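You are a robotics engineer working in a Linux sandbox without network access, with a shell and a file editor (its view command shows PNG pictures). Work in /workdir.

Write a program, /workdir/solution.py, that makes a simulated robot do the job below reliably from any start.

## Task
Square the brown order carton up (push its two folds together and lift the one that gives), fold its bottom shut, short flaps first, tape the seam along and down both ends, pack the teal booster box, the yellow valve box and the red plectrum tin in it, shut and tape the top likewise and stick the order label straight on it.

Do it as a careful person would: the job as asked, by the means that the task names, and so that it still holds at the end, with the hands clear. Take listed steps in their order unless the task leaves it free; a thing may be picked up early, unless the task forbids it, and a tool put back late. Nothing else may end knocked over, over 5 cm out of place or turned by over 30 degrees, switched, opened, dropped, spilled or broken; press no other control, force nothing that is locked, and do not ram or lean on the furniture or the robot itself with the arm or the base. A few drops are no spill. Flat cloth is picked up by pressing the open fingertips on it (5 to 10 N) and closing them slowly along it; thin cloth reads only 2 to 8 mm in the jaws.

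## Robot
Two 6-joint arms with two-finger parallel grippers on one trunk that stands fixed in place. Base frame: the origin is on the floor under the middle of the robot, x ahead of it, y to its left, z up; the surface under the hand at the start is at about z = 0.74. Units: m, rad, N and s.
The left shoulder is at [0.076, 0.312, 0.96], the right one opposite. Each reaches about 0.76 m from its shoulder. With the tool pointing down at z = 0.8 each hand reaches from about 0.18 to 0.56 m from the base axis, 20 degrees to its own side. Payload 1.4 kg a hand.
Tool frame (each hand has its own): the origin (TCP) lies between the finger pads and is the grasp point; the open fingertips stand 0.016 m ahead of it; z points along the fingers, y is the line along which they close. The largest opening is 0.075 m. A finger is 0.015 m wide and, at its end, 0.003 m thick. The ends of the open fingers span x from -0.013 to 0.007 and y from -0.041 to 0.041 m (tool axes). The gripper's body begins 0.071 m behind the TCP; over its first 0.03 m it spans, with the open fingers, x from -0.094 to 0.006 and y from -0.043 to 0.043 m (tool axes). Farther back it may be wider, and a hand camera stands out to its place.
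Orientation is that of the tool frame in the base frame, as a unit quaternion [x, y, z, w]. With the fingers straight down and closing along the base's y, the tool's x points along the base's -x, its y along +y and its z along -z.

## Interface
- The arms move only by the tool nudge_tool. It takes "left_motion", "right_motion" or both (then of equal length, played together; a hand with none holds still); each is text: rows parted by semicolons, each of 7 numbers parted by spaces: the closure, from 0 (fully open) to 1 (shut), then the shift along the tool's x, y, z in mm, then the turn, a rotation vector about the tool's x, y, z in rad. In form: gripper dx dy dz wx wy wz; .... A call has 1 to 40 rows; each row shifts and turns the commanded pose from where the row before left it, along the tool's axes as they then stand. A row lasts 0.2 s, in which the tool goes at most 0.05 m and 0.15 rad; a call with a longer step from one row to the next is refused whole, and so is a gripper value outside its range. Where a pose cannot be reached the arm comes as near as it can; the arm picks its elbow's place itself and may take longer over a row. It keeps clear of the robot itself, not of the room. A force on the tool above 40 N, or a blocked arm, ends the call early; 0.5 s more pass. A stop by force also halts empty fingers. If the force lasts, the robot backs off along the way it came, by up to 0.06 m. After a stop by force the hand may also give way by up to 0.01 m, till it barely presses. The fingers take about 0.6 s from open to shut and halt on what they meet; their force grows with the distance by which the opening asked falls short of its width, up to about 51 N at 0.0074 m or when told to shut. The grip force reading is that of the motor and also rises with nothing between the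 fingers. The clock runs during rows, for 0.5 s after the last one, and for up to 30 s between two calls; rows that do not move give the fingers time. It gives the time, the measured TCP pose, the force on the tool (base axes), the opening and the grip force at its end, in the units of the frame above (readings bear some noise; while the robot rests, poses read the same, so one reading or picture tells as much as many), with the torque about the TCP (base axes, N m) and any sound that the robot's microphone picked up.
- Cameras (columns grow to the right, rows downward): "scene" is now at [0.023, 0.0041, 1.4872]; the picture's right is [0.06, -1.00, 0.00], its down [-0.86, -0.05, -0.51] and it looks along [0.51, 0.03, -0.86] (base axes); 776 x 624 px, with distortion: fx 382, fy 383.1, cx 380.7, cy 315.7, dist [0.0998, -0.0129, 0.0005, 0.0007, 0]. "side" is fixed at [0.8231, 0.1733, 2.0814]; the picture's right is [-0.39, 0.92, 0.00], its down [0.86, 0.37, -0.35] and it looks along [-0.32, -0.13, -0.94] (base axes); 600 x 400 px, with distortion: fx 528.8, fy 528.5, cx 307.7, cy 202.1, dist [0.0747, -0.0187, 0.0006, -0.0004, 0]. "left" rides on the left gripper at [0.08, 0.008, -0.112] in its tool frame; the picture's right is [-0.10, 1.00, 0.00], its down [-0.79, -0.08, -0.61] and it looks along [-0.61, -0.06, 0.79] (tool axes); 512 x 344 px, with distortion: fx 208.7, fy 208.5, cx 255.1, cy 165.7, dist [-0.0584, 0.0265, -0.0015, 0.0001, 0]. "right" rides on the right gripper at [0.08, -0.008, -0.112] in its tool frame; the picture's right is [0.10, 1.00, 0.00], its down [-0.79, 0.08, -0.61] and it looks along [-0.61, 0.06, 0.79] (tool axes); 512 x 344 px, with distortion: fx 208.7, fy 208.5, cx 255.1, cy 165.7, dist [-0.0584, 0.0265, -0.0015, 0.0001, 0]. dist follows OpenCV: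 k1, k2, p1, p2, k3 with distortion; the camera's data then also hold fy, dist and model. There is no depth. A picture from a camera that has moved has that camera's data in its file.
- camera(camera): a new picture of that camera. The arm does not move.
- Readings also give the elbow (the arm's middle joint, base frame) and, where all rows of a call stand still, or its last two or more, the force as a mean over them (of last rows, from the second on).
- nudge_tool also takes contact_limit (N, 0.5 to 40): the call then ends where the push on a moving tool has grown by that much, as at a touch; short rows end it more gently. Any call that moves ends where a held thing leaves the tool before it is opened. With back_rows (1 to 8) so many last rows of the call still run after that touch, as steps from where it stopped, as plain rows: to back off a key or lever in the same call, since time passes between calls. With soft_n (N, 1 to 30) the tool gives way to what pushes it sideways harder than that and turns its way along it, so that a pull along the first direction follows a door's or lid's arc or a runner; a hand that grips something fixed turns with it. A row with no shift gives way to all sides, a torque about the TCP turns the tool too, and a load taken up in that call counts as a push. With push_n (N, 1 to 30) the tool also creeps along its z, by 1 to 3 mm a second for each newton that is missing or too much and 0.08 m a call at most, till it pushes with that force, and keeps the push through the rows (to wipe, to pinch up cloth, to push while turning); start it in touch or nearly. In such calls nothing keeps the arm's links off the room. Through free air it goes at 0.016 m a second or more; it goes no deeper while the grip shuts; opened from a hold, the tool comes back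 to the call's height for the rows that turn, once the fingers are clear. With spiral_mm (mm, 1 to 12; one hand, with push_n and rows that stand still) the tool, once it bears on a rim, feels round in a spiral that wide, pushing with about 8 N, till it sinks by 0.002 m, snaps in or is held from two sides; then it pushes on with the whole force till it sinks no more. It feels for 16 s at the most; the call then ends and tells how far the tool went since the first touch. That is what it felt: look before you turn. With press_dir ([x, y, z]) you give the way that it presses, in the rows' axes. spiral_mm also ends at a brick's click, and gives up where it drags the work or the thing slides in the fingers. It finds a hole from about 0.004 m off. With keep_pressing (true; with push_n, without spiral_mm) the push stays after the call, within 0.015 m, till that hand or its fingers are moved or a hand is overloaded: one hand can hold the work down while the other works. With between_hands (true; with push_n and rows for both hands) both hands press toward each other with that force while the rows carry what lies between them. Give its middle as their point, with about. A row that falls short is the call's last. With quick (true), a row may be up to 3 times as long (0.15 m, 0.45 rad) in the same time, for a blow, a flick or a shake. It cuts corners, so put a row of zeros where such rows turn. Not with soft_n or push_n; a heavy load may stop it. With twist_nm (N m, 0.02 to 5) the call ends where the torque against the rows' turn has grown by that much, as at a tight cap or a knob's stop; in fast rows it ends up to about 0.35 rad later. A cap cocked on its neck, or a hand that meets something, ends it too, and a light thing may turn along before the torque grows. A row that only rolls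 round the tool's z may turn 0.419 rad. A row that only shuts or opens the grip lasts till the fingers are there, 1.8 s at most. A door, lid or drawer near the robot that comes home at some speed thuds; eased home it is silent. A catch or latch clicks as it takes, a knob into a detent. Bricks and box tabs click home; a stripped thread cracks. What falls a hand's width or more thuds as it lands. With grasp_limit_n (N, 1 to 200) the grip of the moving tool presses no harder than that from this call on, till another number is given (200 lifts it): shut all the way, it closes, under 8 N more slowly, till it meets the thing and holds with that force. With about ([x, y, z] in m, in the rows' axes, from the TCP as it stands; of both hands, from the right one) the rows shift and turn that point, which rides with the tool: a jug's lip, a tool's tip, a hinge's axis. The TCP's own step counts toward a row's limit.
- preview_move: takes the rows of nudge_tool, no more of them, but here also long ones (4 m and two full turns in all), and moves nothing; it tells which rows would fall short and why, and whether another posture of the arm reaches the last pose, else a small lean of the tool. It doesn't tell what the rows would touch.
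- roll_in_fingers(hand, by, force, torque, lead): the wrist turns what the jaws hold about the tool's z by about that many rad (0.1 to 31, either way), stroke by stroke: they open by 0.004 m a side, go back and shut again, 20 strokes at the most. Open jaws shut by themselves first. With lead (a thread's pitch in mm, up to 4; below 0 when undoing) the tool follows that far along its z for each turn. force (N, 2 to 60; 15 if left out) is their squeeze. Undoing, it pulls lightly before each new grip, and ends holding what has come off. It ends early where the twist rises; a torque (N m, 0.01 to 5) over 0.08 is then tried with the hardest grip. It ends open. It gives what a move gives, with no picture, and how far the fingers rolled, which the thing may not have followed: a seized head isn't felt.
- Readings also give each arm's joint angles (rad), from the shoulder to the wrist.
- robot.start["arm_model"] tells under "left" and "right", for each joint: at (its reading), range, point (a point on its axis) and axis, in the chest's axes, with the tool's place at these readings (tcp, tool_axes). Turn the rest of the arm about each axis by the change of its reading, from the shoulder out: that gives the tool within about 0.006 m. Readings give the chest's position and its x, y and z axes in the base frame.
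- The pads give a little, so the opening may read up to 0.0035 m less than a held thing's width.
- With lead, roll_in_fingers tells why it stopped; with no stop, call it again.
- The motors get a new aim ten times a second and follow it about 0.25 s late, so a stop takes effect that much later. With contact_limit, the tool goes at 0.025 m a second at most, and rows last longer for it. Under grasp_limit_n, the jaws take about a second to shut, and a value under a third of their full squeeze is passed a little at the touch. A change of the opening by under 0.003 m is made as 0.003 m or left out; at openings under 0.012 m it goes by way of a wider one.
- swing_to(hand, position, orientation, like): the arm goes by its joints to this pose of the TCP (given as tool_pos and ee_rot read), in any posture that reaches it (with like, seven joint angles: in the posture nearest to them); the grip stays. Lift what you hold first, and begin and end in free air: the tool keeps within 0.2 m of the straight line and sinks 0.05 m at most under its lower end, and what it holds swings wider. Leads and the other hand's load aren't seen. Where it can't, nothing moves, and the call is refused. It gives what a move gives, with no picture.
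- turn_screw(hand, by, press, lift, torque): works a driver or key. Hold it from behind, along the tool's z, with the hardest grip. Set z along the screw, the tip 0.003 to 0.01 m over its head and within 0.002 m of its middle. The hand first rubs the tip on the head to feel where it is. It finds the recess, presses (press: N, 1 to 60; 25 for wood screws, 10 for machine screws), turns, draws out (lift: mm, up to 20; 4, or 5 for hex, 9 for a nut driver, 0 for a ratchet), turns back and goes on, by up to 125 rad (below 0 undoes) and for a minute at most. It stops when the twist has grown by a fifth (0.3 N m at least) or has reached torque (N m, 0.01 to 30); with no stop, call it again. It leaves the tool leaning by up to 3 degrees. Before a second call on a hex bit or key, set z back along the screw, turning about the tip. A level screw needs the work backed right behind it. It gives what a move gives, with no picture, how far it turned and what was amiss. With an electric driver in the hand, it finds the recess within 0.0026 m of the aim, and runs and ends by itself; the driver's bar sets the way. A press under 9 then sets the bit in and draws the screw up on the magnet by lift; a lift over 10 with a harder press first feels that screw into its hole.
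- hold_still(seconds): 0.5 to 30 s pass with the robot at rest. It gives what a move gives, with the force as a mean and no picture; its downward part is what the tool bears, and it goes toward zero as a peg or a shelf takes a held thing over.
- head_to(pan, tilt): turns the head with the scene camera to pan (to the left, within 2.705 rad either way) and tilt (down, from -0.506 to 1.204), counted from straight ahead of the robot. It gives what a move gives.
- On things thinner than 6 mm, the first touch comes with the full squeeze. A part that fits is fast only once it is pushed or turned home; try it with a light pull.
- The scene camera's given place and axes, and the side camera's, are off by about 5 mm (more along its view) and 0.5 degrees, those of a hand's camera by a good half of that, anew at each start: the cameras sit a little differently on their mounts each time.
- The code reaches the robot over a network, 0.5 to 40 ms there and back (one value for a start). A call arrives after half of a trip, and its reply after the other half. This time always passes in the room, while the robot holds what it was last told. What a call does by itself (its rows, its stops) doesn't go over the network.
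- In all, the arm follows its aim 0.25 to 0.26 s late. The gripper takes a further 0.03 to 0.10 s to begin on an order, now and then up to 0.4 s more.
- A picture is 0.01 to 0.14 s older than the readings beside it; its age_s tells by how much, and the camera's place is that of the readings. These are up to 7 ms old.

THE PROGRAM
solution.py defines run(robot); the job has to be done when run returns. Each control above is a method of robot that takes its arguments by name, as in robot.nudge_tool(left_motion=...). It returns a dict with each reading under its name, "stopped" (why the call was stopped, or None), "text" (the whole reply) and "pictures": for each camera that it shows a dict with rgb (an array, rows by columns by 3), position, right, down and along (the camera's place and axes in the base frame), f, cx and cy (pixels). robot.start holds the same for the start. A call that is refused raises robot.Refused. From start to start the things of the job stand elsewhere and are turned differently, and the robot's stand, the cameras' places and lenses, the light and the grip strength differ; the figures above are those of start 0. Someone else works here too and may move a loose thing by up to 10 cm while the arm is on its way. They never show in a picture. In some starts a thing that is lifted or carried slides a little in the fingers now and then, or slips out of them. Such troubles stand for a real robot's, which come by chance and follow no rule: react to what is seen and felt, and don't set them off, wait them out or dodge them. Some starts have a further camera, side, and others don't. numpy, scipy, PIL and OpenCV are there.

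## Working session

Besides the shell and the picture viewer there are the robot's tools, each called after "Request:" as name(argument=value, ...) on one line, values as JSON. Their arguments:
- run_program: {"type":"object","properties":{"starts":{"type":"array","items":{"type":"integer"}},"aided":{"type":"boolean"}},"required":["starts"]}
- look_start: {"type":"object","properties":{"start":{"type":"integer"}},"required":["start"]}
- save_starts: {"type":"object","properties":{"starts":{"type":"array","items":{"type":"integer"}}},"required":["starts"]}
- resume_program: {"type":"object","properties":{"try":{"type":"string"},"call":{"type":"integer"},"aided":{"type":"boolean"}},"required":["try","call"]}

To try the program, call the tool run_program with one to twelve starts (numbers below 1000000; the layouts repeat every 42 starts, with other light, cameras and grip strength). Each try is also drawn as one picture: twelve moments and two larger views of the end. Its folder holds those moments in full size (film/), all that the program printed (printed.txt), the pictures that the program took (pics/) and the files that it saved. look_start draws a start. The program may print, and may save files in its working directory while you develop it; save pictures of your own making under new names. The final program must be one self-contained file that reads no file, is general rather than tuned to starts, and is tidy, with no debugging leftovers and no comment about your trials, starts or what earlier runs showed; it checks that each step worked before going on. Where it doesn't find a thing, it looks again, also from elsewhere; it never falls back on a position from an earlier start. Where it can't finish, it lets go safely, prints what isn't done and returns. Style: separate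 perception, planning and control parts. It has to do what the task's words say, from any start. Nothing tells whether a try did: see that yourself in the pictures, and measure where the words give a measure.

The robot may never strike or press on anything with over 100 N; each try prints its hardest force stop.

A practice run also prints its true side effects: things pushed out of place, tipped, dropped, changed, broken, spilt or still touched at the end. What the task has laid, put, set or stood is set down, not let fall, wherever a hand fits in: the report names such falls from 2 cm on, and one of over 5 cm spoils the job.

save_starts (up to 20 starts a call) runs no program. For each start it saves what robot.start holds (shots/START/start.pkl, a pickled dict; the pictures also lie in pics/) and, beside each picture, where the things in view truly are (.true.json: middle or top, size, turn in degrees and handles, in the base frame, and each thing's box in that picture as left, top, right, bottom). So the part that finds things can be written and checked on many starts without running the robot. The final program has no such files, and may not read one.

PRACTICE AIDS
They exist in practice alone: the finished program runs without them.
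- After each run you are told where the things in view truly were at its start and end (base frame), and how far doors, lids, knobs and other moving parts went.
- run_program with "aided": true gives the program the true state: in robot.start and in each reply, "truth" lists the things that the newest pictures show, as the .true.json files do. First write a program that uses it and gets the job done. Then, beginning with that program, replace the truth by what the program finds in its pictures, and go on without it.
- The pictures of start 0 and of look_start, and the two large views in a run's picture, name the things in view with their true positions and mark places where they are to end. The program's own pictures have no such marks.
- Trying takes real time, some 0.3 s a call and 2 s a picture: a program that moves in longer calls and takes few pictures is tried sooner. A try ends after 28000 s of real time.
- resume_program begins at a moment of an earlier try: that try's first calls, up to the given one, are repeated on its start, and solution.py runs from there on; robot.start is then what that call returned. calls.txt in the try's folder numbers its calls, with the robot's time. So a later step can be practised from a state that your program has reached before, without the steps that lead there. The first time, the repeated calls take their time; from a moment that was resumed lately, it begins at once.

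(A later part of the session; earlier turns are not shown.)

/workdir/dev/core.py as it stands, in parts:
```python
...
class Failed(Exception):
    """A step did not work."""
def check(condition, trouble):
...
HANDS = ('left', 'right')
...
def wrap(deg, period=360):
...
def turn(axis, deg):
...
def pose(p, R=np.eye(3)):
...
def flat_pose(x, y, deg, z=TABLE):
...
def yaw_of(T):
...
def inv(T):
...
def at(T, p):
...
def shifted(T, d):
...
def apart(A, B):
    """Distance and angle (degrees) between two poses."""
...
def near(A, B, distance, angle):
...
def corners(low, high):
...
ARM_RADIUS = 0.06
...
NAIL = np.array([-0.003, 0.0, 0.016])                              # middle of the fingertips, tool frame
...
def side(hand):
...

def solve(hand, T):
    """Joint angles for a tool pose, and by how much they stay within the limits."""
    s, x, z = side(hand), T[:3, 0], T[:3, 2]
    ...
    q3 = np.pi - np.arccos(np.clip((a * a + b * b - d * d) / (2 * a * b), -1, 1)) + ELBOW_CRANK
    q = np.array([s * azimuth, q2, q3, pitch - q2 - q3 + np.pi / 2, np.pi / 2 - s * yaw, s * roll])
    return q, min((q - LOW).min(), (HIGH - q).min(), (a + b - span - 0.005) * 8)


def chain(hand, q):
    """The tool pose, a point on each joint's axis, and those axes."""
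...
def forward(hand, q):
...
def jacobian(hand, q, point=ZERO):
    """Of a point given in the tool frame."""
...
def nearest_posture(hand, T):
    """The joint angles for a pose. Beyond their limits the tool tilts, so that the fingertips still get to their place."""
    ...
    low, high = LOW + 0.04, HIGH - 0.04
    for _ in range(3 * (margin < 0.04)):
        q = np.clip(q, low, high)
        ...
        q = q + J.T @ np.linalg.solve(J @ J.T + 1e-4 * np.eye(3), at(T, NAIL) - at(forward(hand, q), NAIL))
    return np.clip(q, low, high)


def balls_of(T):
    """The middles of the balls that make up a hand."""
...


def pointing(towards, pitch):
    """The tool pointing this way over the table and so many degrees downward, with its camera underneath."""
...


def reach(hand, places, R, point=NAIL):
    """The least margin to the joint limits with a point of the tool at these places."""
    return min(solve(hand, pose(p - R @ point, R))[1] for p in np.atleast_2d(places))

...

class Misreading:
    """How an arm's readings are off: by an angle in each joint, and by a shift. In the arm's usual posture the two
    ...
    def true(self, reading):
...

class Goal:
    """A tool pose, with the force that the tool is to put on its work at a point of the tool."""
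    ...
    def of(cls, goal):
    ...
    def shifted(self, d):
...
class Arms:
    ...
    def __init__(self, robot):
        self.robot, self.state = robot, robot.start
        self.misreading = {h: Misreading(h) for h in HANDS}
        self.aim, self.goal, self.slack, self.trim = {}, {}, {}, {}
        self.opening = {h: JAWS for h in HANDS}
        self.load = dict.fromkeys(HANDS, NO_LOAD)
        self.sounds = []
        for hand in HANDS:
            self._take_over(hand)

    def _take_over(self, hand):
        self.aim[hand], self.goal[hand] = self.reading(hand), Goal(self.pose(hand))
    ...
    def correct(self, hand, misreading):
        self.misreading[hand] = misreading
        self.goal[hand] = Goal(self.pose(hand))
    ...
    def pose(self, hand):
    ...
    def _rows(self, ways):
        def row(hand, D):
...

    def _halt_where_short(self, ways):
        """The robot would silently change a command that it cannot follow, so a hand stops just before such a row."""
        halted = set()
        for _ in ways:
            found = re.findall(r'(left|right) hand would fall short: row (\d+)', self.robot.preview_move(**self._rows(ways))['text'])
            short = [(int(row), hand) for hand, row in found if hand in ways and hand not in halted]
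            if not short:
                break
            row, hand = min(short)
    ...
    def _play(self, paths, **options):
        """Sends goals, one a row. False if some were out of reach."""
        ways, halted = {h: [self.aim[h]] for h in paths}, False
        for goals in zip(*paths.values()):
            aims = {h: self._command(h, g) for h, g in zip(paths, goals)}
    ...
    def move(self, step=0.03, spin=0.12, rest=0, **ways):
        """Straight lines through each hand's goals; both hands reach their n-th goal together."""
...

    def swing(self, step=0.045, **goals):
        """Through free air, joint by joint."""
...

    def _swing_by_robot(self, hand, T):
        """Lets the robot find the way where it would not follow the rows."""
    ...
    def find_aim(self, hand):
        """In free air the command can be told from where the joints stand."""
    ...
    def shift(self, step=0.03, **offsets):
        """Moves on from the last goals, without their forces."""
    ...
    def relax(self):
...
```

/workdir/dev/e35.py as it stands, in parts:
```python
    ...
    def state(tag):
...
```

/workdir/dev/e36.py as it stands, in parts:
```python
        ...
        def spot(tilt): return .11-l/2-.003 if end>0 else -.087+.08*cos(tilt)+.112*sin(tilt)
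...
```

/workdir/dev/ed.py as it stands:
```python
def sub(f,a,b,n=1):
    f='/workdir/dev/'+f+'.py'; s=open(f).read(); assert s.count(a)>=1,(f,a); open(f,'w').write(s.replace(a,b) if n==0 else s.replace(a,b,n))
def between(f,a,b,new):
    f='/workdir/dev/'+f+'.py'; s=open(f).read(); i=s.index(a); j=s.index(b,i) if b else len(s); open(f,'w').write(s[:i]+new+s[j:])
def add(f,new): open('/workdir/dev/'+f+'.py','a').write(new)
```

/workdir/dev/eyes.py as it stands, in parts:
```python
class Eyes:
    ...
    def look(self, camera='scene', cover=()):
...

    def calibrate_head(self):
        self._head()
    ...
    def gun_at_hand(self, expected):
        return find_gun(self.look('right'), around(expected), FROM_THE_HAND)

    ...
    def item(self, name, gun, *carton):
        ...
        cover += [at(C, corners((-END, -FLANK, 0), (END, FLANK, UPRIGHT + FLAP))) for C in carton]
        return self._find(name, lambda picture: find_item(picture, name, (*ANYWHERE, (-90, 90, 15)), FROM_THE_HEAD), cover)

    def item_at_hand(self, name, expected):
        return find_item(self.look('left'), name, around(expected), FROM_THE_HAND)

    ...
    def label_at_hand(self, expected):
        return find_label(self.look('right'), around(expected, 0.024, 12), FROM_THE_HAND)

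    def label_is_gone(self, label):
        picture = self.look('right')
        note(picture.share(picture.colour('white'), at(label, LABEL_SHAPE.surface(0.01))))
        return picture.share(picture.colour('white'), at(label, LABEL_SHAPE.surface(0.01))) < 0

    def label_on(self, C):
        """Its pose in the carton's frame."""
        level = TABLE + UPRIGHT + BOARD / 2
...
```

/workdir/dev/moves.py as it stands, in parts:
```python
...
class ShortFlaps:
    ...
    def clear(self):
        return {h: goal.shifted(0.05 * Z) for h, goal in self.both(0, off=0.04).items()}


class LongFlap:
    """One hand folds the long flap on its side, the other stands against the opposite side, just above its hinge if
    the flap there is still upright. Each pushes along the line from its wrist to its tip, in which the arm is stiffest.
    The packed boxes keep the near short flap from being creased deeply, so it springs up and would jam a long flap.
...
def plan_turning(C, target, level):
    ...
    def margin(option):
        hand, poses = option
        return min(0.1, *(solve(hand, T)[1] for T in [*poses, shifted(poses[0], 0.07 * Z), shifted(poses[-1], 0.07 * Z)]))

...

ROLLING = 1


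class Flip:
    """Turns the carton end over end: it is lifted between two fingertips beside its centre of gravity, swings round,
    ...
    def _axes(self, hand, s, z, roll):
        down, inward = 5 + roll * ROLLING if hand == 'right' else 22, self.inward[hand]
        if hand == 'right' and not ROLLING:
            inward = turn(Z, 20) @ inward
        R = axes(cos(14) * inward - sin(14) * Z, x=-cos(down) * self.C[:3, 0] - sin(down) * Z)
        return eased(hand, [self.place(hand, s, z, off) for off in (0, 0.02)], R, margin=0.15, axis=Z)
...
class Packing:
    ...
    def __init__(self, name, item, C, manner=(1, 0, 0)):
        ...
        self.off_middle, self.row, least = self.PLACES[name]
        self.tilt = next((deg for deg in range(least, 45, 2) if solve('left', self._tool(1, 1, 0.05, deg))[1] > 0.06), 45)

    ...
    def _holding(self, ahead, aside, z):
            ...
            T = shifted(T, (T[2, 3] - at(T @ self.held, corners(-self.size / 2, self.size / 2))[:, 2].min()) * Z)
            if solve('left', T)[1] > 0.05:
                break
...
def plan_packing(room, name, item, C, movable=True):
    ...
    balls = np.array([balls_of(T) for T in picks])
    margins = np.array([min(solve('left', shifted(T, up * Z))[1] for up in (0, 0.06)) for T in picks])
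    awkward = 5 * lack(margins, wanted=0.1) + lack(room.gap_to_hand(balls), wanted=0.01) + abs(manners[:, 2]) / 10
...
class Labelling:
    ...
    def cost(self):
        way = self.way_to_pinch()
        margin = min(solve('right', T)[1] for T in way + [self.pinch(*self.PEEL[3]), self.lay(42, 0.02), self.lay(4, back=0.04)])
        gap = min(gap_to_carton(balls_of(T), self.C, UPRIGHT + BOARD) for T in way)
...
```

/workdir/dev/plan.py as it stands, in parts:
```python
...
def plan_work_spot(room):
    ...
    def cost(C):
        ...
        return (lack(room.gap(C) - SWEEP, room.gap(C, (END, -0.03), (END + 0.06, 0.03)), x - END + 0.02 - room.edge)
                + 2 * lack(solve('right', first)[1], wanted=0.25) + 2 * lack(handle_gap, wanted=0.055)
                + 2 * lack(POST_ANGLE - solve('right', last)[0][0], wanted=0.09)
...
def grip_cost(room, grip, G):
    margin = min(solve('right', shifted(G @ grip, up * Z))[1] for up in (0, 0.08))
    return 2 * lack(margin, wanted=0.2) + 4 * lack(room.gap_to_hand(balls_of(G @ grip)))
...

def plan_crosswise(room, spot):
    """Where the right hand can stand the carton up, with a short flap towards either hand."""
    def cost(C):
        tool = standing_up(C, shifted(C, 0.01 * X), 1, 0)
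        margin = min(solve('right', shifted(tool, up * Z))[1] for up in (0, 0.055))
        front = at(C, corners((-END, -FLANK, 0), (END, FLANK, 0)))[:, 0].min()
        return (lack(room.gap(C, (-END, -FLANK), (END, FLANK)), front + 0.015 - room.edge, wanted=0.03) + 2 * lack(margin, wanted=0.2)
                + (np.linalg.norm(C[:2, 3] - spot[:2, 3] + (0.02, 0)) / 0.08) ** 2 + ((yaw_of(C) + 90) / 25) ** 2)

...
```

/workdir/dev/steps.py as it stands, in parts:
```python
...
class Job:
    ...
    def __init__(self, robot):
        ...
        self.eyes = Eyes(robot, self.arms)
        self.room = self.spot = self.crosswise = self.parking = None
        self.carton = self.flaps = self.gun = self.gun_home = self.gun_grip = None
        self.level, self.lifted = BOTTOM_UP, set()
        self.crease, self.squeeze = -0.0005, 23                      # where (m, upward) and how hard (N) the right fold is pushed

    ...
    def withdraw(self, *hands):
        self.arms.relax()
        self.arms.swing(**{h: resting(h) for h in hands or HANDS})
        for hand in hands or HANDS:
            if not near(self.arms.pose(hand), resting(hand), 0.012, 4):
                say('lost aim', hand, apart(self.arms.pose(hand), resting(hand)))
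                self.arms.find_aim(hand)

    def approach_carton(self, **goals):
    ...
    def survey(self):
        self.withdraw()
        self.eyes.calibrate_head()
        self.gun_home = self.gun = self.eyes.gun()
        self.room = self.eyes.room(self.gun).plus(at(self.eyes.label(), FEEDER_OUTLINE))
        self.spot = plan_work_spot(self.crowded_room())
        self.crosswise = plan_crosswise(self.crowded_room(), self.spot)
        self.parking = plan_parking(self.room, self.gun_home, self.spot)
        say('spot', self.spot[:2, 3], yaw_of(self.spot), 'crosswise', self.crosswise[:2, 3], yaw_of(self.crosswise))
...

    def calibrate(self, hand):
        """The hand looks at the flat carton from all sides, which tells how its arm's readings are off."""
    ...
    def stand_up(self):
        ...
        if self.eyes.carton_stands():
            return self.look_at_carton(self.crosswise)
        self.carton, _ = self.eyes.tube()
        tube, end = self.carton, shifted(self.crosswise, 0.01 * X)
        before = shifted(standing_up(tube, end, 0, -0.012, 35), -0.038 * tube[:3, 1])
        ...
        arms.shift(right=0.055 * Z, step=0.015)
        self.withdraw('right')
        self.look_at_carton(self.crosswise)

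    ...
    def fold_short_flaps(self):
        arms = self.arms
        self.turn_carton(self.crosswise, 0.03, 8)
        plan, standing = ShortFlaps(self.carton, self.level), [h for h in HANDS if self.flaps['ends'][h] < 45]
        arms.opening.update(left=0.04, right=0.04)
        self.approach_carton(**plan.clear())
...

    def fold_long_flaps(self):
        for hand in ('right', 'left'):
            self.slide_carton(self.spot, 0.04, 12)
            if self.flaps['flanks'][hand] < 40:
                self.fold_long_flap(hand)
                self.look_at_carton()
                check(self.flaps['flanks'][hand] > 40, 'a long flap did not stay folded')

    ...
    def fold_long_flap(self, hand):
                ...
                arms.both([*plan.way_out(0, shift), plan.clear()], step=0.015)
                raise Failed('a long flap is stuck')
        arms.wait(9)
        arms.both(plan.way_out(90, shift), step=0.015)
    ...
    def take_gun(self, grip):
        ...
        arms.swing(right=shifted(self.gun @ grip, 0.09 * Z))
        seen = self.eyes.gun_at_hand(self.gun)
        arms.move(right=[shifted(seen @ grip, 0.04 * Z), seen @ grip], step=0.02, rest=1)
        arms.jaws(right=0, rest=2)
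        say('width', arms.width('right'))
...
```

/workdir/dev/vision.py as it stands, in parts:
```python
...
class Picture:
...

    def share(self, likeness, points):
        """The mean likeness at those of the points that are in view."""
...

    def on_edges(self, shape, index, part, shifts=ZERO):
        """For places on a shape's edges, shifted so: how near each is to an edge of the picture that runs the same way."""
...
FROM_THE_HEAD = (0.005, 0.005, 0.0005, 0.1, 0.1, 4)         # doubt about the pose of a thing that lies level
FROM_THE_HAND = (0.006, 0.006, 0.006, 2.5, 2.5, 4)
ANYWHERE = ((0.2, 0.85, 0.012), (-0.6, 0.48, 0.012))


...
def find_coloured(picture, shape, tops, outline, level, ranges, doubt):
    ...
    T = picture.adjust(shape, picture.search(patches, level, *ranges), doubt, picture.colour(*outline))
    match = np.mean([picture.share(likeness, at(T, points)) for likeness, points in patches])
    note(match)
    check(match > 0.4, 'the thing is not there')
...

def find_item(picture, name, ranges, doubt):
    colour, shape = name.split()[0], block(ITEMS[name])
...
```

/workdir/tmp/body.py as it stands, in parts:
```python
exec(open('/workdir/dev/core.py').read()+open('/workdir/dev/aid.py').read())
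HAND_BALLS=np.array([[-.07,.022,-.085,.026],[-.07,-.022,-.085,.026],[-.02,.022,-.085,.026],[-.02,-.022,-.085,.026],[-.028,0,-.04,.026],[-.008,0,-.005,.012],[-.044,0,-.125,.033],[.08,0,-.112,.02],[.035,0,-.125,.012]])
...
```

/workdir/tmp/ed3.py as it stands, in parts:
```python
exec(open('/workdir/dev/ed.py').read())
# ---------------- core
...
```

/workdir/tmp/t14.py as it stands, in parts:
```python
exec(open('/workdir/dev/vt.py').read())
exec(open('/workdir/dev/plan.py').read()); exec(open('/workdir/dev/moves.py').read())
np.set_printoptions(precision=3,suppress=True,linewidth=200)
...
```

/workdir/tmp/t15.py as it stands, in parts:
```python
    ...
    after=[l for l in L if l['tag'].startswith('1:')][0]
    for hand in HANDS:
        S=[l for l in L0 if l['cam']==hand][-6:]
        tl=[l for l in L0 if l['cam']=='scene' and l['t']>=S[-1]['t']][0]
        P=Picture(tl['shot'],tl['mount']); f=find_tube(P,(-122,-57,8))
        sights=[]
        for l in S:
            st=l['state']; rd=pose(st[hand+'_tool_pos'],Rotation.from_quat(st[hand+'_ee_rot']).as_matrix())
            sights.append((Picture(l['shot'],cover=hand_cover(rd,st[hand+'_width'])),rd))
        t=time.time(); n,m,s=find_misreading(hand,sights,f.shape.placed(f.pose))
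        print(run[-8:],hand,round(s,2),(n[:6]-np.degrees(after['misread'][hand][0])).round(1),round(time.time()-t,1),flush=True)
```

View /workdir/tmp/a.png

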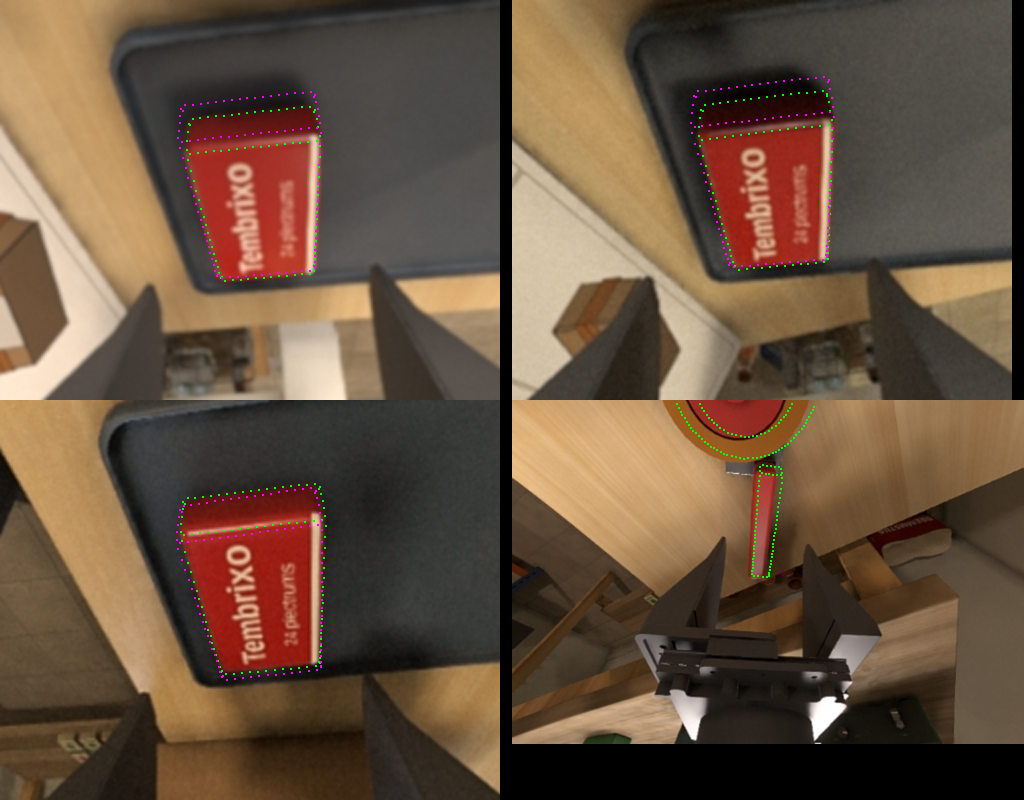

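```bash
cd /workdir; cat > tmp/t22.py <<'E'
exec(open('/workdir/dev/vt.py').read())
def handpic(l):
    st=l['state']; h=l['cam']; R=pose(st[h+'_tool_pos'],Rotation.from_quat(st[h+'_ee_rot']).as_matrix())
    m=Misreading(h); m.angles,m.shift=l['misread'][h]; tool=m.true(R)
    return Picture(l['shot'],l['mount'],hand_cover(tool,st[h+'_width']),tool@inv(R))
if __name__=='__main__':
  res=collections.defaultdict(list)
  for l in itertools.chain(looks('085*'),looks('083*')):
    if l['what']!='item_at_hand': continue
    name=l['args'][0]; t=l['truth'].get(name)
    if not t: continue
    P=handpic(l); col=name.split()[0]; shape=block(ITEMS[name]); Tt=flat_pose(*t['centre'][:2],t['yaw'],t['centre'][2])
    T0=P.search([(P.colour(col),shape.surface(.014))],TRAY_LEVEL+ITEMS[name][2]/2,*around(l['args'][1],.12,45)); lk=P.colour(col,'white')
    res[col,'head'].append(np.r_[at(inv(Tt),l['args'][1][:3,3])*1000,wrap(yaw_of(l['args'][1])-t['yaw'],180)])
    for tag,d in(('wide',FROM_THE_HAND),('z2',(.006,.006,.002,1.5,1.5,4)),('z1',(.006,.006,.001,1,1,4))):
        A=P.adjust(shape,T0,d,lk)
        for k,T in(('lk',A),('none',P.adjust(shape,T0,d)),('both',P.adjust(shape,A,d,None,(3,2,1,.7)))):
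            res[col,tag+k].append(np.r_[at(inv(Tt),T[:3,3])*1000,wrap(yaw_of(T)-t['yaw'],180)])
  for k,v in sorted(res.items()): v=np.abs(v); print(k,len(v),'med',np.median(v,0).round(1),'max',np.sort(v,0)[-2].round(1),v.max(0).round(1))
E
time python3 tmp/t22.py
```

```text
('red', 'head') 20 med [0.3 0.4 0.  0.8] max [1.8 3.6 0.  1.9] [1.9 3.9 0.  1.9]
('red', 'wideboth') 20 med [9.5 1.8 6.5 0.4] max [10.7  3.   9.4  0.9] [11.3  3.2 11.6  1.7]
('red', 'widelk') 20 med [8.5 1.2 4.7 0.4] max [10.2  3.   7.9  1. ] [10.7  3.2  9.9  1.5]
('red', 'widenone') 20 med [8.1 2.6 4.  0.5] max [10.4 13.3  7.9  1.7] [11.  13.8  7.9  2.7]
('red', 'z1both') 20 med [6.2 1.3 3.1 0.4] max [8.4 3.4 4.9 1.3] [8.9 3.5 5.4 1.5]
('red', 'z1lk') 20 med [5.3 1.3 1.8 0.5] max [7.5 3.5 2.5 1.8] [7.9 3.6 3.3 1.9]
('red', 'z1none') 20 med [4.  2.9 0.9 0.5] max [ 7.6 11.8  2.   4. ] [ 7.9 13.5  3.8  6. ]
('red', 'z2both') 20 med [8.1 1.  4.1 0.4] max [9.9 3.1 7.6 1.3] [10.8  3.2  7.7  1.6]
('red', 'z2lk') 20 med [6.8 1.2 3.6 0.4] max [9.3 3.4 6.  1.4] [9.5 3.5 6.1 1.4]
('red', 'z2none') 20 med [5.8 2.9 2.  0.5] max [ 8.8 13.5  6.   2.3] [ 9.8 13.8  6.   4.5]
('teal', 'head') 20 med [0.8 1.2 0.  0.6] max [1.7 5.  0.1 2.6] [2.1 6.5 0.1 3.4]
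('teal', 'wideboth') 20 med [1.4 1.5 4.7 0.2] max [3.3 4.  7.6 0.5] [4.4 4.5 8.2 0.6]
('teal', 'widelk') 20 med [1.6 1.1 1.2 0.2] max [4.8 3.1 3.4 0.5] [5.7 3.6 4.1 0.6]
('teal', 'widenone') 20 med [1.3 1.2 4.7 0.2] max [3.5 4.  8.4 0.6] [4.6 4.5 9.3 0.6]
('teal', 'z1both') 20 med [1.4 1.4 0.9 0.2] max [4.6 3.  3.2 0.7] [5.1 3.6 3.6 0.7]
('teal', 'z1lk') 20 med [1.7 1.5 0.6 0.2] max [4.5 2.8 2.1 0.4] [4.9 3.3 2.5 0.5]
('teal', 'z1none') 20 med [1.3 1.6 0.9 0.3] max [4.5 2.8 2.7 0.6] [4.6 7.8 3.  0.7]
('teal', 'z2both') 20 med [1.2 1.2 2.  0.3] max [4.1 3.4 6.2 1.1] [5.3 3.6 6.6 1.6]
('teal', 'z2lk') 20 med [1.7 1.5 0.9 0.2] max [4.8 2.9 3.  0.5] [5.4 3.5 4.6 0.5]
('teal', 'z2none') 20 med [1.5 1.4 2.5 0.2] max [4.2 3.3 6.1 1.1] [4.5 7.7 6.3 1.4]
('yellow', 'head') 20 med [0.6 0.4 0.  0.7] max [3.3 1.2 0.1 1.8] [11.7 52.9  0.1  6.3]
('yellow', 'wideboth') 20 med [2.5 1.2 6.4 0.2] max [10.6  3.8 10.4  1.7] [15.5  4.5 11.3  2.3]
('yellow', 'widelk') 20 med [1.8 1.4 3.9 0.2] max [8.6 3.6 9.3 0.6] [17.5  3.9  9.6  0.7]
('yellow', 'widenone') 20 med [2.7 1.  4.3 0.3] max [10.7  3.4 11.7  0.8] [20.4  3.7 17.2  1.7]
('yellow', 'z1both') 20 med [1.9 1.  0.9 0.3] max [8.  3.1 2.7 0.7] [15.4  3.4  3.   0.8]
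('yellow', 'z1lk') 20 med [2.6 1.2 0.6 0.3] max [5.9 3.9 1.8 0.7] [17.4  3.9  1.8  1. ]
('yellow', 'z1none') 20 med [2.3 1.2 0.6 0.3] max [7.7 3.1 1.5 0.6] [22.3  3.3  1.6  0.7]
('yellow', 'z2both') 20 med [1.8 1.5 3.7 0.2] max [8.2 3.5 8.3 0.7] [16.4  3.9  8.7  0.9]
('yellow', 'z2lk') 20 med [2.  1.6 2.2 0.2] max [7.7 3.4 6.4 0.7] [17.5  3.9  6.5  0.7]
('yellow', 'z2none') 20 med [1.6 1.2 1.  0.2] max [8.  3.1 2.4 0.7] [22.4  3.4  2.9  2.1]
real	0m44.440s
user	0m42.675s
sys	0m1.572s
```

```bash
cd /workdir; cat > tmp/t23.py <<'E'
exec(open('/workdir/tmp/t20.py').read().split('for run in')[0])
top=UPRIGHT+BOARD/2
for a,b in((flat_pose(.42,-.019,-30),flat_pose(.42,0,-20)),(flat_pose(.422,-.007,-26),flat_pose(.42,0,-20)),(flat_pose(.408,.039,-14),flat_pose(.4,0.04,-10)),(flat_pose(.42,0,0),flat_pose(.4,0.04,10))):
    d=Drag(a,b,{'left':np.array([-.07,.05,top]),'right':np.array([.05,-.05,top])}); g=d.goals(0,up=.07)
    e={h:(nearest_posture(h,resting(h)),nearest_posture(h,g[h].T)) for h in HANDS}
    print(e['left'][1],e['right'][1],[ '%.3f'%gap(*[forward(h,e[h][0]+f*(e[h][1]-e[h][0])) for h in HANDS])[0] for f in np.linspace(.5,1,6)],gap(g['left'].T,g['right'].T))
L=[e for e in pickle.load(open('runs/085_start11/log.pkl','rb')) if 'aim' in e and 1135<e['t']<1156]
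for e in L: print(e['t'],*[solve(h,e['aim'][h])[0] for h in HANDS],*[solve(h,e['goal'][h][0])[0] for h in HANDS])
E
python3 tmp/t23.py
```

```text
[0.462 0.335 1.677 0.852 1.357 0.932] [ 0.373  0.845  0.855  1.431  1.217 -0.071] ['0.593', '0.536', '0.455', '0.360', '0.262', '0.167'] (np.float64(0.16719741474950836), 'fing1.0', 'fing1.0')
[0.446 0.298 1.726 0.836 1.362 0.95 ] [ 0.397  0.929  0.701  1.496  1.219 -0.082] ['0.591', '0.536', '0.454', '0.359', '0.262', '0.167'] (np.float64(0.16719374423897798), 'fing1.0', 'fing1.0')
[0.401 0.092 1.978 0.764 1.405 1.093] [ 0.503  0.966  0.62   1.441  1.204 -0.173] ['0.579', '0.523', '0.447', '0.353', '0.258', '0.167'] (np.float64(0.16715558822833373), 'fing1.0', 'fing1.0')
[0.604 0.112 1.959 0.721 1.569 1.567] [ 0.459  0.864  0.787  1.318  1.225 -0.531] ['0.551', '0.493', '0.414', '0.336', '0.244', '0.166'] (np.float64(0.16567546379259013), 'fing1.0', 'fing1.0')
1139.3 [-0.626 -0.312  1.922  1.26   1.636  0.095] [-0.661 -0.324  1.924  1.209  1.616  0.045] [-0.698 -0.339  1.943  1.189  1.571 -0.   ] [-0.698 -0.339  1.943  1.189  1.571  0.   ]
1148.2 [0.452 0.376 1.619 0.913 1.373 0.998] [0.631 0.6   0.712 1.334 1.747 1.858] [0.447 0.297 1.727 0.835 1.363 0.952] [ 0.396  0.948  0.667  1.521  1.218 -0.084]
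1154.7 [0.453 0.385 1.593 0.929 1.372 1.   ] [0.63  0.586 0.716 1.334 1.746 1.86 ] [0.448 0.305 1.703 0.837 1.362 0.954] [0.627 0.501 0.854 1.234 1.718 1.855]
```

```bash
cd /workdir; cat >> tmp/t23.py <<'E'
e=L[1]; print(nearest_posture('right',e['goal']['right'][0]), solve('right',pose(e['state']['right_tool_pos'],Rotation.from_quat(e['state']['right_ee_rot']).as_matrix()))[0], e['state']['right_joint angles'])
E
python3 tmp/t23.py | tail -1; awk '$2>1138 && $2<1156' runs/085_start11/calls.txt | cut -c1-200
```

```text
[ 0.397  0.928  0.702  1.496  1.219 -0.083] [0.625 0.573 0.733 1.319 1.732 1.848] [0.625, 0.576, 0.0, 0.728, 1.321, 1.731, 1.847]
835 1139.3 s nudge_tool
836 1139.3 s camera
837 1142.1 s preview_move
838 1142.1 s preview_move
839 1148.2 s nudge_tool
840 1148.4 s preview_move
841 1154.7 s nudge_tool
842 1154.7 s preview_move
```

```bash
cd /workdir; cp -r dev dev_085; cat > tmp/e1.py <<'E'
exec(open('/workdir/dev/ed.py').read())
# ---- core
sub('core','''def solve(hand, T):
    """Joint angles for a tool pose, and by how much they stay within the limits."""''','''def solve(hand, T, offsets=0.0):
    """Joint angles for a tool pose, less these offsets, and by how much they stay within the limits."""''')
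sub('core','np.pi / 2 - s * yaw, s * roll])\n','np.pi / 2 - s * yaw, s * roll]) - offsets\n')
between('core','    for _ in range(3 * (margin < 0.04)):','    return np.clip(q, low, high)','''    for _ in range(4 * (margin < 0.04)):
        q = np.clip(q, low, high)
        J, error = jacobian(hand, q, NAIL)[:3] * (1, 1, 1, 1, 1, 0), at(T, NAIL) - at(forward(hand, q), NAIL)
        J = J * np.where(error @ J > 0, q < high, q > low)
        q = q + np.clip(J.T @ np.linalg.solve(J @ J.T + 3e-4 * np.eye(3), error), -0.15, 0.15)
''')
s=open('/workdir/dev/core.py').read(); i=s.index('class Misreading:'); j=s.index('class Goal:'); cls=s[i:j]; s=s[:i]+s[j:]
k=s.index('def balls_of(T):')
s=s[:k]+cls+'''MISREADING = {hand: Misreading(hand) for hand in HANDS}             # measured anew in each run


def leeway(hand, T):
    """By how much the joints, as they are read, stay within their limits at a true pose."""
    return solve(hand, shifted(T, -MISREADING[hand].shift), MISREADING[hand].angles)[1]


'''+s[k:]
open('/workdir/dev/core.py','w').write(s)
sub('core','return min(solve(hand, pose(p - R @ point, R))[1] for p in np.atleast_2d(places))','return min(leeway(hand, pose(p - R @ point, R)) for p in np.atleast_2d(places))')
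sub('core','''def pointing(towards, pitch):''','''def gap_between_arms(left, right):
    """With the tools at these poses. The hands themselves may be close."""
    def arm(hand, T):
        joints = chain(hand, nearest_posture(hand, T))[1]
        return np.linspace(joints[1:4], joints[2:5], 8).reshape(-1, 3)

    a, b = arm('left', left), arm('right', right)
    return min(cdist(a, np.vstack([b, balls_of(right)])).min(), cdist(balls_of(left), b).min()) - 1.5 * ARM_RADIUS


def pointing(towards, pitch):''')
sub('core',"        self.misreading = {h: Misreading(h) for h in HANDS}\n","        MISREADING.update({h: Misreading(h) for h in HANDS})\n")
sub('core','self.misreading[hand]','MISREADING[hand]',0)
sub('core','        self.sounds = []\n','        self.sounds, self.crossed, self.unsure = [], False, set()\n')
between('core','    def _halt_where_short','            short = [','''    def _halt_where_short(self, ways):
        """The robot would silently change a command that it cannot follow, so a hand stops just before such a row."""
        halted = set()
        for _ in ways:
            text = self.robot.preview_move(**self._rows(ways))['text']
            found = re.findall(r'(left|right) hand would fall short: row (\\d+)', text)
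            self.crossed |= 'the other arm' in text
''')
sub('core',"        ways, halted = {h: [self.aim[h]] for h in paths}, False\n","        ways, halted, self.crossed = {h: [self.aim[h]] for h in paths}, False, False\n")
between('core','    def swing(self','    def _swing_by_robot','''    def _by_joints(self, step, goals):
        ends = {h: (nearest_posture(h, self.goal[h].T), nearest_posture(h, g.T)) for h, g in goals.items()}
        n = 1 + int(max(np.abs(b - a).max() for a, b in ends.values()) / 0.09)
        ways = {h: [forward(h, a + (b - a) * i / n) for i in range(1, n)] + [goals[h]] for h, (a, b) in ends.items()}
        return self.move(step=step, spin=0.14, rest=1, **ways)

    def swing(self, step=0.045, **goals):
        """Through free air, joint by joint. A hand that is held up draws aside and tries again."""
        goals = {h: Goal.of(g) for h, g in goals.items()}
        for last in (False, True):
            if self._by_joints(step, goals):
                return True
            late = [h for h, g in goals.items() if not near(self.pose(h), g.T, 0.025, 10)]
            if last or not late:
                break
            self.goal.update({h: Goal(self.pose(h)) for h in late})
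            self.shift(**{h: (0, -0.08 * side(h) * self.crossed, 0.06) for h in late})
        for hand in late * (not self.crossed):
            self._swing_by_robot(hand, goals[hand].T)
        return all(near(self.pose(h), g.T, 0.025, 10) for h, g in goals.items())

''')
sub('core',"""        self._take_over(hand)
        if not self.state['stopped']:""","""        self._take_over(hand)
        self.unsure.add(hand)
        if not self.state['stopped']:""")
# ---- plan
sub('plan',"lack(solve('right', first)[1], wanted=0.25)","lack(leeway('right', first), wanted=0.25)")
sub('plan',"min(solve('right', shifted(G @ grip, up * Z))[1] for","min(leeway('right', shifted(G @ grip, up * Z)) for")
between('plan',"        margin = min(solve('right', shifted(tool","                + (np.linalg.norm(C[:2, 3] - spot","""        margin = min(leeway('right', shifted(tool, up * Z)) for up in (0, 0.055))
        front = at(C, corners((-END, -FLANK, 0), (END, FLANK, 0)))[:, 0].min()
        return (lack(room.gap(C, (-END, -FLANK), (END, FLANK)), front + 0.015 - room.edge, wanted=0.03)
                + 2 * lack(margin, ShortFlaps(C, BOTTOM_UP).leeway(), wanted=0.2)
""")
# ---- moves
s=open('/workdir/dev/moves.py').read()
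s=s.replace("solve(hand, T)[1] for T","leeway(hand, T) for T").replace("solve('left', self._tool(1, 1, 0.05, deg))[1]","leeway('left', self._tool(1, 1, 0.05, deg))")
s=s.replace("solve('left', T)[1]","leeway('left', T)").replace("solve('left', shifted(T, up * Z))[1]","leeway('left', shifted(T, up * Z))").replace("solve('right', T)[1]","leeway('right', T)")
s=s.replace("ROLLING = 1\n\n\n","").replace("5 + roll * ROLLING if","5 + roll if").replace("""        if hand == 'right' and not ROLLING:
            inward = turn(Z, 20) @ inward
""","")
open('/workdir/dev/moves.py','w').write(s)
sub('moves','''        return {h: goal.shifted(0.05 * Z) for h, goal in self.both(0, off=0.04).items()}
''','''        return {h: goal.shifted(0.05 * Z) for h, goal in self.both(0, off=0.04).items()}

    def leeway(self):
        return min(reach(h, on_flap(self.C, self.level, out, 0, 0.055)[0], pointing(-direction(self.C, out), 50)) for h, out in ENDS.items())
''')
E
python3 tmp/e1.py; grep -n "solve(" dev/plan.py dev/moves.py dev/steps.py dev/eyes.py | cut -c1-120; cat > tmp/t24.py <<'E'
exec(open('/workdir/tmp/t20.py').read().split('for run in')[0])
for yaw in(-105,-90):
  print(yaw)
  for x in(.37,.4,.42,.44,.47): print(x,[' '.join('%.2f'%reach(h, on_flap(flat_pose(x,y,yaw), BOTTOM_UP, out, 0, 0.055)[0], pointing(-direction(flat_pose(x,y,yaw), out), 50)) for h,out in ENDS.items()) for y in(-.1,-.05,0,.05,.08)])
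E
python3 tmp/t24.py; grep -h "^   spot" runs/085*/detail.txt; for f in runs/085*/detail.txt; do grep -A1 "deep" $f | grep "deep\|> carton" | cut -c1-100| tr '\n' '|' | sed 's/miss[^|]*|/|/g'; echo; done
```

```text
dev/plan.py:53:                + 2 * lack(POST_ANGLE - solve('right', last)[0][0], wanted=0.09)
-105
0.37 ['0.33 0.49', '0.28 0.63', '0.19 0.75', '0.09 0.84', '0.02 0.88']
0.4 ['0.22 0.49', '0.18 0.63', '0.11 0.73', '0.02 0.81', '-0.05 0.85']
0.42 ['0.12 0.49', '0.10 0.61', '0.04 0.72', '-0.05 0.79', '-0.11 0.82']
0.44 ['-0.04 0.48', '-0.01 0.60', '-0.05 0.69', '-0.13 0.76', '-0.19 0.79']
0.47 ['-0.22 0.45', '-0.23 0.56', '-0.33 0.65', '-0.41 0.71', '-0.46 0.70']
-90
0.37 ['0.67 0.24', '0.60 0.38', '0.51 0.51', '0.38 0.60', '0.30 0.65']
0.4 ['0.61 0.22', '0.55 0.35', '0.46 0.46', '0.35 0.55', '0.27 0.59']
0.42 ['0.56 0.19', '0.51 0.32', '0.42 0.42', '0.32 0.51', '0.24 0.54']
0.44 ['0.44 0.16', '0.46 0.28', '0.38 0.38', '0.28 0.46', '0.21 0.49']
0.47 ['0.25 0.10', '0.34 0.21', '0.30 0.30', '0.21 0.34', '0.14 0.29']
   spot [ 0.43 -0.1 ] -30.0 crosswise [ 0.42 -0.1 ] -100.0
   spot [ 0.415 -0.02 ] -30.0 crosswise [ 0.38 -0.02] -90.0
   spot [ 0.42 -0.03] -30.0 crosswise [ 0.4  -0.03] -95.0
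   spot [ 0.43 -0.03] -30.0 crosswise [ 0.42 -0.03] -100.0
   spot [ 0.415 -0.   ] -28.0 crosswise [ 0.39 -0.  ] -95.0
   spot [ 0.42 -0.03] -30.0 crosswise [ 0.4  -0.03] -95.0
   spot [ 0.43 -0.03] -30.0 crosswise [ 0.42 -0.03] -100.0
   spot [ 0.42 -0.09] -30.0 crosswise [ 0.4  -0.09] -95.0
   spot [ 0.465 -0.07 ] -34.0 crosswise [ 0.46 -0.06] -105.0
   spot [ 0.42 -0.03] -30.0 crosswise [ 0.4  -0.03] -95.0
   spot [ 0.42 -0.03] -30.0 crosswise [ 0.4  -0.03] -95.0
   spot [ 0.42 -0.03] -30.0 crosswise [ 0.4  -0.03] -95.0
   deep 275.4 [0.354, -0.086, 0.866] -97.0 90 bb=-8 lb=152 lw=88 |   deep 916.0 [0.343, -0.087, 0.792] 81.0 90 bb=90 fb=90 lb=90 lt=125 lw=88 rt=131 |   > carton 935.2 [420 -96] -99 81 84 3 0 err [2 0] 0.3 90 lb=90 lt=75 lw=88 sup 0.86|
   deep 270.0 [0.314, -0.015, 0.866] -89.0 90 bb=-6 lb=147 lw=90 |   > carton 289.2 [392 -14] -89 96 99 0 0 err [-1  2] 0.2 90 lb=92 lw=90 rb=94 sup 0.82|   deep 818.6 [0.311, -0.031, 0.792] 90.0 90 bb=90 fb=90 lb=90 lt=147 lw=87 rt=129 |   > carton 835.9 [386 -26] -89 78 99 0 0 err [ 3 -1] 0.9 90 lt=91 lw=87 sup 0.83|
   deep 319.6 [0.326, -0.016, 0.866] -93.0 90 bb=-6 lb=148 lw=88 rb=151 |   > carton 338.9 [405 -23] -93 102 87 0 0 err [-3  3] -0.4 90 lw=88 rb=93 sup 0.82|   deep 830.9 [0.328, -0.033, 0.792] 86.0 90 fb=90 lb=90 lt=143 lw=87 rb=90 rt=129 |   > carton 850.1 [403 -35] -93 81 96 0 0 err [ 2 -2] 0.9 90 lt=89 lw=87 sup 0.82|
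   deep 279.6 [0.351, -0.013, 0.866] -98.0 90 bb=-5 lb=159 lw=90 rb=162 |
   deep 271.1 [0.323, 0.019, 0.866] -93.0 90 bb=-6 lb=150 lw=88 rb=155 |   > carton 289.7 [403  12] -93 105 84 0 0 err [-2  4] -0.3 90 lb=94 lw=88 sup 0.82|   deep 801.6 [0.317, 0.002, 0.792] 86.0 90 bb=90 fb=90 lb=90 lt=147 lw=89 rt=129 |   > carton 820.1 [394  -2] -95 81 96 3 0 err [3 0] 0.2 90 lt=92 lw=89 rt=77 sup 0.83|
   deep 272.0 [0.331, -0.019, 0.866] -93.0 90 bb=-7 lb=145 lw=88 |   > carton 291.4 [409 -27] -94 99 96 -3 0 err [-2  2] -1.3 90 lw=88 rb=94 sup 0.85|   deep 808.1 [0.324, -0.034, 0.792] 85.0 90 bb=90 fb=90 lb=90 lt=142 lw=87 rt=129 |   > carton 827.4 [400 -36] -94 78 96 0 0 err [ 3 -1] 0.7 90 lt=88 lw=87 sup 0.85|
   deep 269.2 [0.352, -0.004, 0.866] -97.0 90 bb=-4 lb=153 lw=88 rb=150 |   deep 816.2 [0.354, -0.024, 0.792] 81.0 90 fb=90 lb=90 lt=149 lw=87 rb=90 rt=129 |   > carton 835.4 [428 -32] -98 78 99 0 0 err [ 3 -2] 0.6 90 lt=93 lw=87 sup 0.86|
   deep 351.1 [0.334, -0.088, 0.866] -95.0 90 bb=-9 lb=148 lw=91 |   deep 931.8 [0.328, -0.089, 0.792] 86.0 90 bb=90 fb=90 lb=90 lt=146 lw=88 rt=129 |   > carton 948.6 [403 -91] -94 78 96 0 3 err [ 3 -2] 0.4 90 lb=90 lt=90 lw=88 sup 0.84|
   deep 272.1 [0.379, -0.081, 0.866] -102.0 90 bb=-6 lb=22 lw=89 rb=126 |
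   deep 248.2 [0.331, -0.03, 0.866] -94.0 90 bb=-5 lb=149 lw=89 |   > carton 267.8 [409 -36] -95 99 96 -3 0 err [0 2] -0.7 90 rb=95 sup 0.84|   deep 787.2 [0.327, -0.032, 0.792] 85.0 90 bb=90 fb=90 lb=90 lt=120 lw=87 rt=130 |
   deep 253.7 [0.333, -0.023, 0.866] -94.0 90 bb=-6 lb=152 lw=89 rb=147 |   > carton 273.0 [412 -30] -95 87 96 -3 0 err [-1  2] -0.8 90 lw=89 rb=91 sup 0.86|   deep 767.2 [0.326, -0.032, 0.792] 85.0 90 bb=90 fb=90 lb=90 lt=146 lw=87 rt=129 |
   deep 268.0 [0.333, -0.015, 0.866] -93.0 90 bb=-6 lb=148 lw=88 rb=152 |   > carton 287.7 [412 -22] -93 99 99 -3 0 err [-3  2] -0.3 90 lw=88 rb=94 sup 0.83|   deep 790.2 [0.33, -0.032, 0.792] 85.0 90 fb=90 lb=90 lt=148 lw=88 rb=90 rt=129 |   > carton 809.7 [406 -35] -94 81 99 0 0 err [3 0] 0.6 90 lt=91 lw=88 sup 0.85|
```

```bash
cd /workdir; cat > tmp/e2.py <<'E'
exec(open('/workdir/dev/ed.py').read())
between('plan','def plan_crosswise',None,'''def plan_crosswise(room, spot, leeway_at):
    """Where the carton can stand with a short flap towards either hand, and leaves the arms leeway for what they do there."""
    def cost(C):
        front = at(C, corners((-END, -FLANK, 0), (END, FLANK, 0)))[:, 0].min()
        return (lack(room.gap(C, (-END, -FLANK), (END, FLANK)), front + 0.015 - room.edge, wanted=0.03) + 2 * lack(leeway_at(C), wanted=0.2)
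                + (np.linalg.norm(C[:2, 3] - spot[:2, 3] + (0.02, 0)) / 0.08) ** 2 + ((yaw_of(C) + 92) / 25) ** 2)

    return min((flat_pose(x, y, deg) for x in np.arange(0.37, 0.471, 0.01) for y in np.arange(-0.1, 0.081, 0.01)
                for deg in range(-105, -85, 3)), key=cost)


def leeway_to_stand_up(C):
    return min(leeway('right', shifted(standing_up(C, shifted(C, 0.01 * X), 1, 0), up * Z)) for up in (0, 0.055))


def leeway_at_short_flaps(C):
    return min(reach(h, on_flap(C, BOTTOM_UP, out, 0, 0.055)[0], pointing(-direction(C, out), 50)) for h, out in ENDS.items())
''')
between('moves','''
    def leeway(self):
        return min(reach(h, on_flap(self.C''','\n\nclass LongFlap','')
# ---- survey
between('steps',"        self.spot = plan_work_spot(","    def calibrate(self, hand)","""        for hand in HANDS:
            with contextlib.suppress(Failed):
                self.attempt(functools.partial(self.calibrate, hand))
        self.spot = plan_work_spot(self.crowded_room())
        self.landing = plan_crosswise(self.crowded_room(), self.spot, leeway_to_stand_up)
        self.crosswise = plan_crosswise(self.crowded_room(), self.spot, leeway_at_short_flaps)
        self.parking = plan_parking(self.room, self.gun_home, self.spot)
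        say('spot', *[v for C in (self.spot, self.landing, self.crosswise) for v in (C[:2, 3], yaw_of(C))])

""")
sub('steps',"self.room = self.spot = self.crosswise = self.parking = None","self.room = self.spot = self.landing = self.crosswise = self.parking = None")
sub('steps',"        self.level, self.lifted = BOTTOM_UP, set()\n","        self.level, self.lifted, self.unyielding, self.jammed, self.peeled = BOTTOM_UP, set(), [], False, False\n")
sub('steps',"return self.look_at_carton(self.crosswise)","return self.look_at_carton(self.landing)")
sub('steps',"shifted(self.crosswise, 0.01 * X)","shifted(self.landing, 0.01 * X)")
sub('steps',"        self.withdraw('right')\n        self.look_at_carton(self.crosswise)","        self.withdraw('right')\n        self.look_at_carton(self.landing)")
sub('steps',"""            if not near(self.arms.pose(hand), resting(hand), 0.012, 4):
                say('lost aim', hand, apart(self.arms.pose(hand), resting(hand)))
                self.arms.find_aim(hand)
""","""            if hand in unsure or not near(self.arms.pose(hand), resting(hand), 0.012, 4):
                say('lost aim', hand, apart(self.arms.pose(hand), resting(hand)))
                self.arms.find_aim(hand)
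                self.arms.unsure -= unsure & {hand}
""")
sub('steps',"        self.arms.relax()\n        self.arms.swing(**{h: resting","        self.arms.relax()\n        unsure = set(self.arms.unsure)\n        self.arms.swing(**{h: resting")
# ---- short and long flaps
sub('steps',"""        self.turn_carton(self.crosswise, 0.03, 8)
        plan, standing = ShortFlaps(self.carton, self.level), [h for h in HANDS if self.flaps['ends'][h] < 45]
""","""        self.turn_carton(self.crosswise, 0.03, 9)
        plan, standing = ShortFlaps(self.carton, self.level), self.unyielding or [h for h in HANDS if self.flaps['ends'][h] < 45]
""")
sub('steps',"""        self.withdraw()
        self.turn_carton(self.spot, 0.015, 5)
""","""        self.withdraw()
        self.look_at_carton()
        slid = self.carton[:3, 3] - plan.C[:3, 3]
        self.unyielding = [h for h, out in ENDS.items() if slid @ direction(plan.C, out) < -0.025]
        check(not self.unyielding, 'a short flap pushed the carton along')
        self.turn_carton(self.spot, 0.015, 5)
""")
sub('steps',"""    def fold_long_flaps(self):
""","""    def fold_long_flaps(self):
        \"\"\"What jams a long flap is a short one that has sprung up.\"\"\"
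        self.look_at_carton()
        if self.jammed and max(self.flaps['flanks'].values()) < 40:
            self.jammed = False
            self.fold_short_flaps()
""")
sub('steps',"""                raise Failed('a long flap is stuck')
""","""                self.jammed = True
                raise Failed('a long flap is stuck')
        self.jammed = False
""")
# ---- gun
sub('steps',"""        seen = self.eyes.gun_at_hand(self.gun)
""","""        seen = self.eyes.gun_at_hand(self.gun)
        check(near(seen, self.gun, 0.035, 15), 'the tape gun was moved')
""")
sub('eyes',"find_gun(self.look('right'), around(expected), FROM_THE_HAND)","self._at_hand('right', find_gun, expected, FROM_THE_HAND)")
sub('eyes',"find_item(self.look('left'), name, around(expected), FROM_THE_HAND)","self._at_hand('left', functools.partial(find_item, name), expected, ON_THE_TRAY)")
sub('eyes',"find_label(self.look('right'), around(expected, 0.024, 12), FROM_THE_HAND)","self._at_hand('right', find_label, expected, FROM_THE_HAND)")
sub('eyes',"find_item(picture, name, (*ANYWHERE","find_item(name, picture, (*ANYWHERE")
sub('vision',"def find_item(picture, name, ranges, doubt)","def find_item(name, picture, ranges, doubt)")
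sub('eyes',"    def calibrate_head(self):",'''    def _at_hand(self, hand, finder, expected, doubt):
        """A thing before a hand: where it is expected, or wherever it has been moved to."""
        picture = self.look(hand)
        return finder(picture, around(finder(picture, around(expected, 0.12, 45), doubt), 0.018, 9), doubt)

    def calibrate_head(self):''')
sub('vision',"FROM_THE_HAND = (0.006, 0.006, 0.006, 2.5, 2.5, 4)\n","FROM_THE_HAND = (0.006, 0.006, 0.006, 2.5, 2.5, 4)\nON_THE_TRAY = (0.006, 0.006, 0.001, 1, 1, 4)\n")
sub('vision',"""    match = np.mean([picture.share(likeness, at(T, points)) for likeness, points in patches])
""","""    match = picture.share(patches, T)
""")
between('vision',"    def share(self","    def on_edges",'''    def share(self, patches, T):
        """How well the points of the patches, placed so, lie on their likenesses, as far as they are in view."""
        free = np.array([self.sample(self.free, at(T, points)).mean() for _, points in patches])
        check(free.mean() > 0.15, 'the thing is out of view')
        return sum(self.sample(likeness * self.free, at(T, points)).mean() for likeness, points in patches) / free.sum()

''')
between('eyes',"        picture = self.look('right')\n        note(picture.share","\n    def label_on","""        picture = self.look('right')
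        note(picture.share([(picture.colour('white'), LABEL_SHAPE.surface(0.01))], label))
        return picture.share([(picture.colour('white'), LABEL_SHAPE.surface(0.01))], label) < 0
""")
E
python3 tmp/e2.py; cat > tmp/t25.py <<'E'
exec(open('/workdir/tmp/t22.py').read().split("if __name__")[0])
res=collections.defaultdict(list)
for l in itertools.chain(looks('085*'),looks('083*')):
    if not l['what'].endswith('_at_hand'): continue
    P=handpic(l); e=l['args'][-1]
    if l['what'][0]=='i': name=l['args'][0]; f=functools.partial(find_item,name); d=ON_THE_TRAY
    elif l['what'][0]=='g': name='red tape gun'; f=find_gun; d=FROM_THE_HAND
    else: name='order label'; f=find_label; d=FROM_THE_HAND
    t=l['truth'].get(name); out=[]
    if not t: continue
    c=t['handles'][0][:3] if 'gun' in name else t['centre']
    for k in range(2):
        try:
            T=f(P,around(f(P,around(e,.12,45),d),.018,9),d) if k else f(P,around(e),d)
            out.append(np.r_[(T[:3,3]-c)@T[:3,:3]*1000,wrap(yaw_of(T)-t['yaw'],90),NOTES[-1][0]*10])
        except Failed as x: out.append(np.ones(5)*99); print(l['run'],l['t'],name,k,x,NOTES[-1])
        res[name,k].append(out[-1])
    if abs(out[0]-out[1])[:4].max()>5: print(l['run'],l['t'],name,*np.round(out))
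for k,v in sorted(res.items()): v=np.abs(v); print(k,len(v),'med',np.median(v,0).round(1),'max',np.sort(v,0)[-2].round(1),v.max(0).round(1),'min match',v[:,4].min().round(1))
E
time python3 tmp/t25.py
```

```text
085_start4 750.6 teal booster box [-8. -0.  1. -0.  7.] [ 5. -0.  1. -0.  7.]
085_start6 666.6 yellow valve box [-32.   0.  -0. -18.   4.] [-4.  1. -2. -0.  8.]
083_start5 654.8 red plectrum tin 0 the thing is not there (np.float32(0.39977244),)
083_start5 654.8 red plectrum tin [99. 99. 99. 99. 99.] [-4.  1. -2. -0.  4.]
('order label', 0) 21 med [1.5 1.  0.7 0.9 7.4] max [4.1 3.5 1.7 1.3 8.6] [7.  3.8 1.7 1.5 8.9] min match 6.4
('order label', 1) 21 med [1.5 1.  0.7 0.9 7.4] max [4.1 3.6 1.6 1.3 8.5] [6.9 3.8 1.7 1.5 8.9] min match 6.4
('red plectrum tin', 0) 20 med [5.5 1.7 1.8 0.4 6.2] max [7.8 3.6 3.4 1.9 7.3] [99. 99. 99. 99. 99.] min match 4.6
('red plectrum tin', 1) 20 med [5.3 1.4 1.9 0.5 6.2] max [7.5 3.5 2.5 1.8 7. ] [7.8 3.5 3.3 2.  7.3] min match 4.1
('red tape gun', 0) 104 med [ 1.5  1.6  1.4  0.4 10. ] max [ 7.5 11.4  5.4  1.  10. ] [ 8.7 11.4 10.4  1.1 10. ] min match 9.4
('red tape gun', 1) 104 med [ 1.4  1.6  1.3  0.4 10. ] max [ 7.4 11.4  5.6  1.  10. ] [ 8.6 11.4 10.1  1.1 10. ] min match 9.4
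('teal booster box', 0) 20 med [1.7 1.5 0.7 0.2 7.9] max [4.5 2.8 2.1 0.5 9.3] [7.6 3.3 2.5 0.6 9.4] min match 6.6
('teal booster box', 1) 20 med [1.7 1.5 0.5 0.2 7.9] max [4.5 2.8 2.1 0.5 9.3] [4.7 3.3 2.5 0.5 9.4] min match 6.6
('yellow valve box', 0) 20 med [2.1 1.1 0.5 0.3 9.4] max [6.  3.9 1.7 1.1 9.9] [31.7  4.   1.8 18.3  9.9] min match 4.3
('yellow valve box', 1) 20 med [2.3 1.3 0.5 0.3 9.4] max [5.7 3.8 1.8 0.7 9.9] [6.  4.  1.8 1.  9.9] min match 7.8
real	1m30.998s
user	1m29.213s
sys	0m1.427s
```

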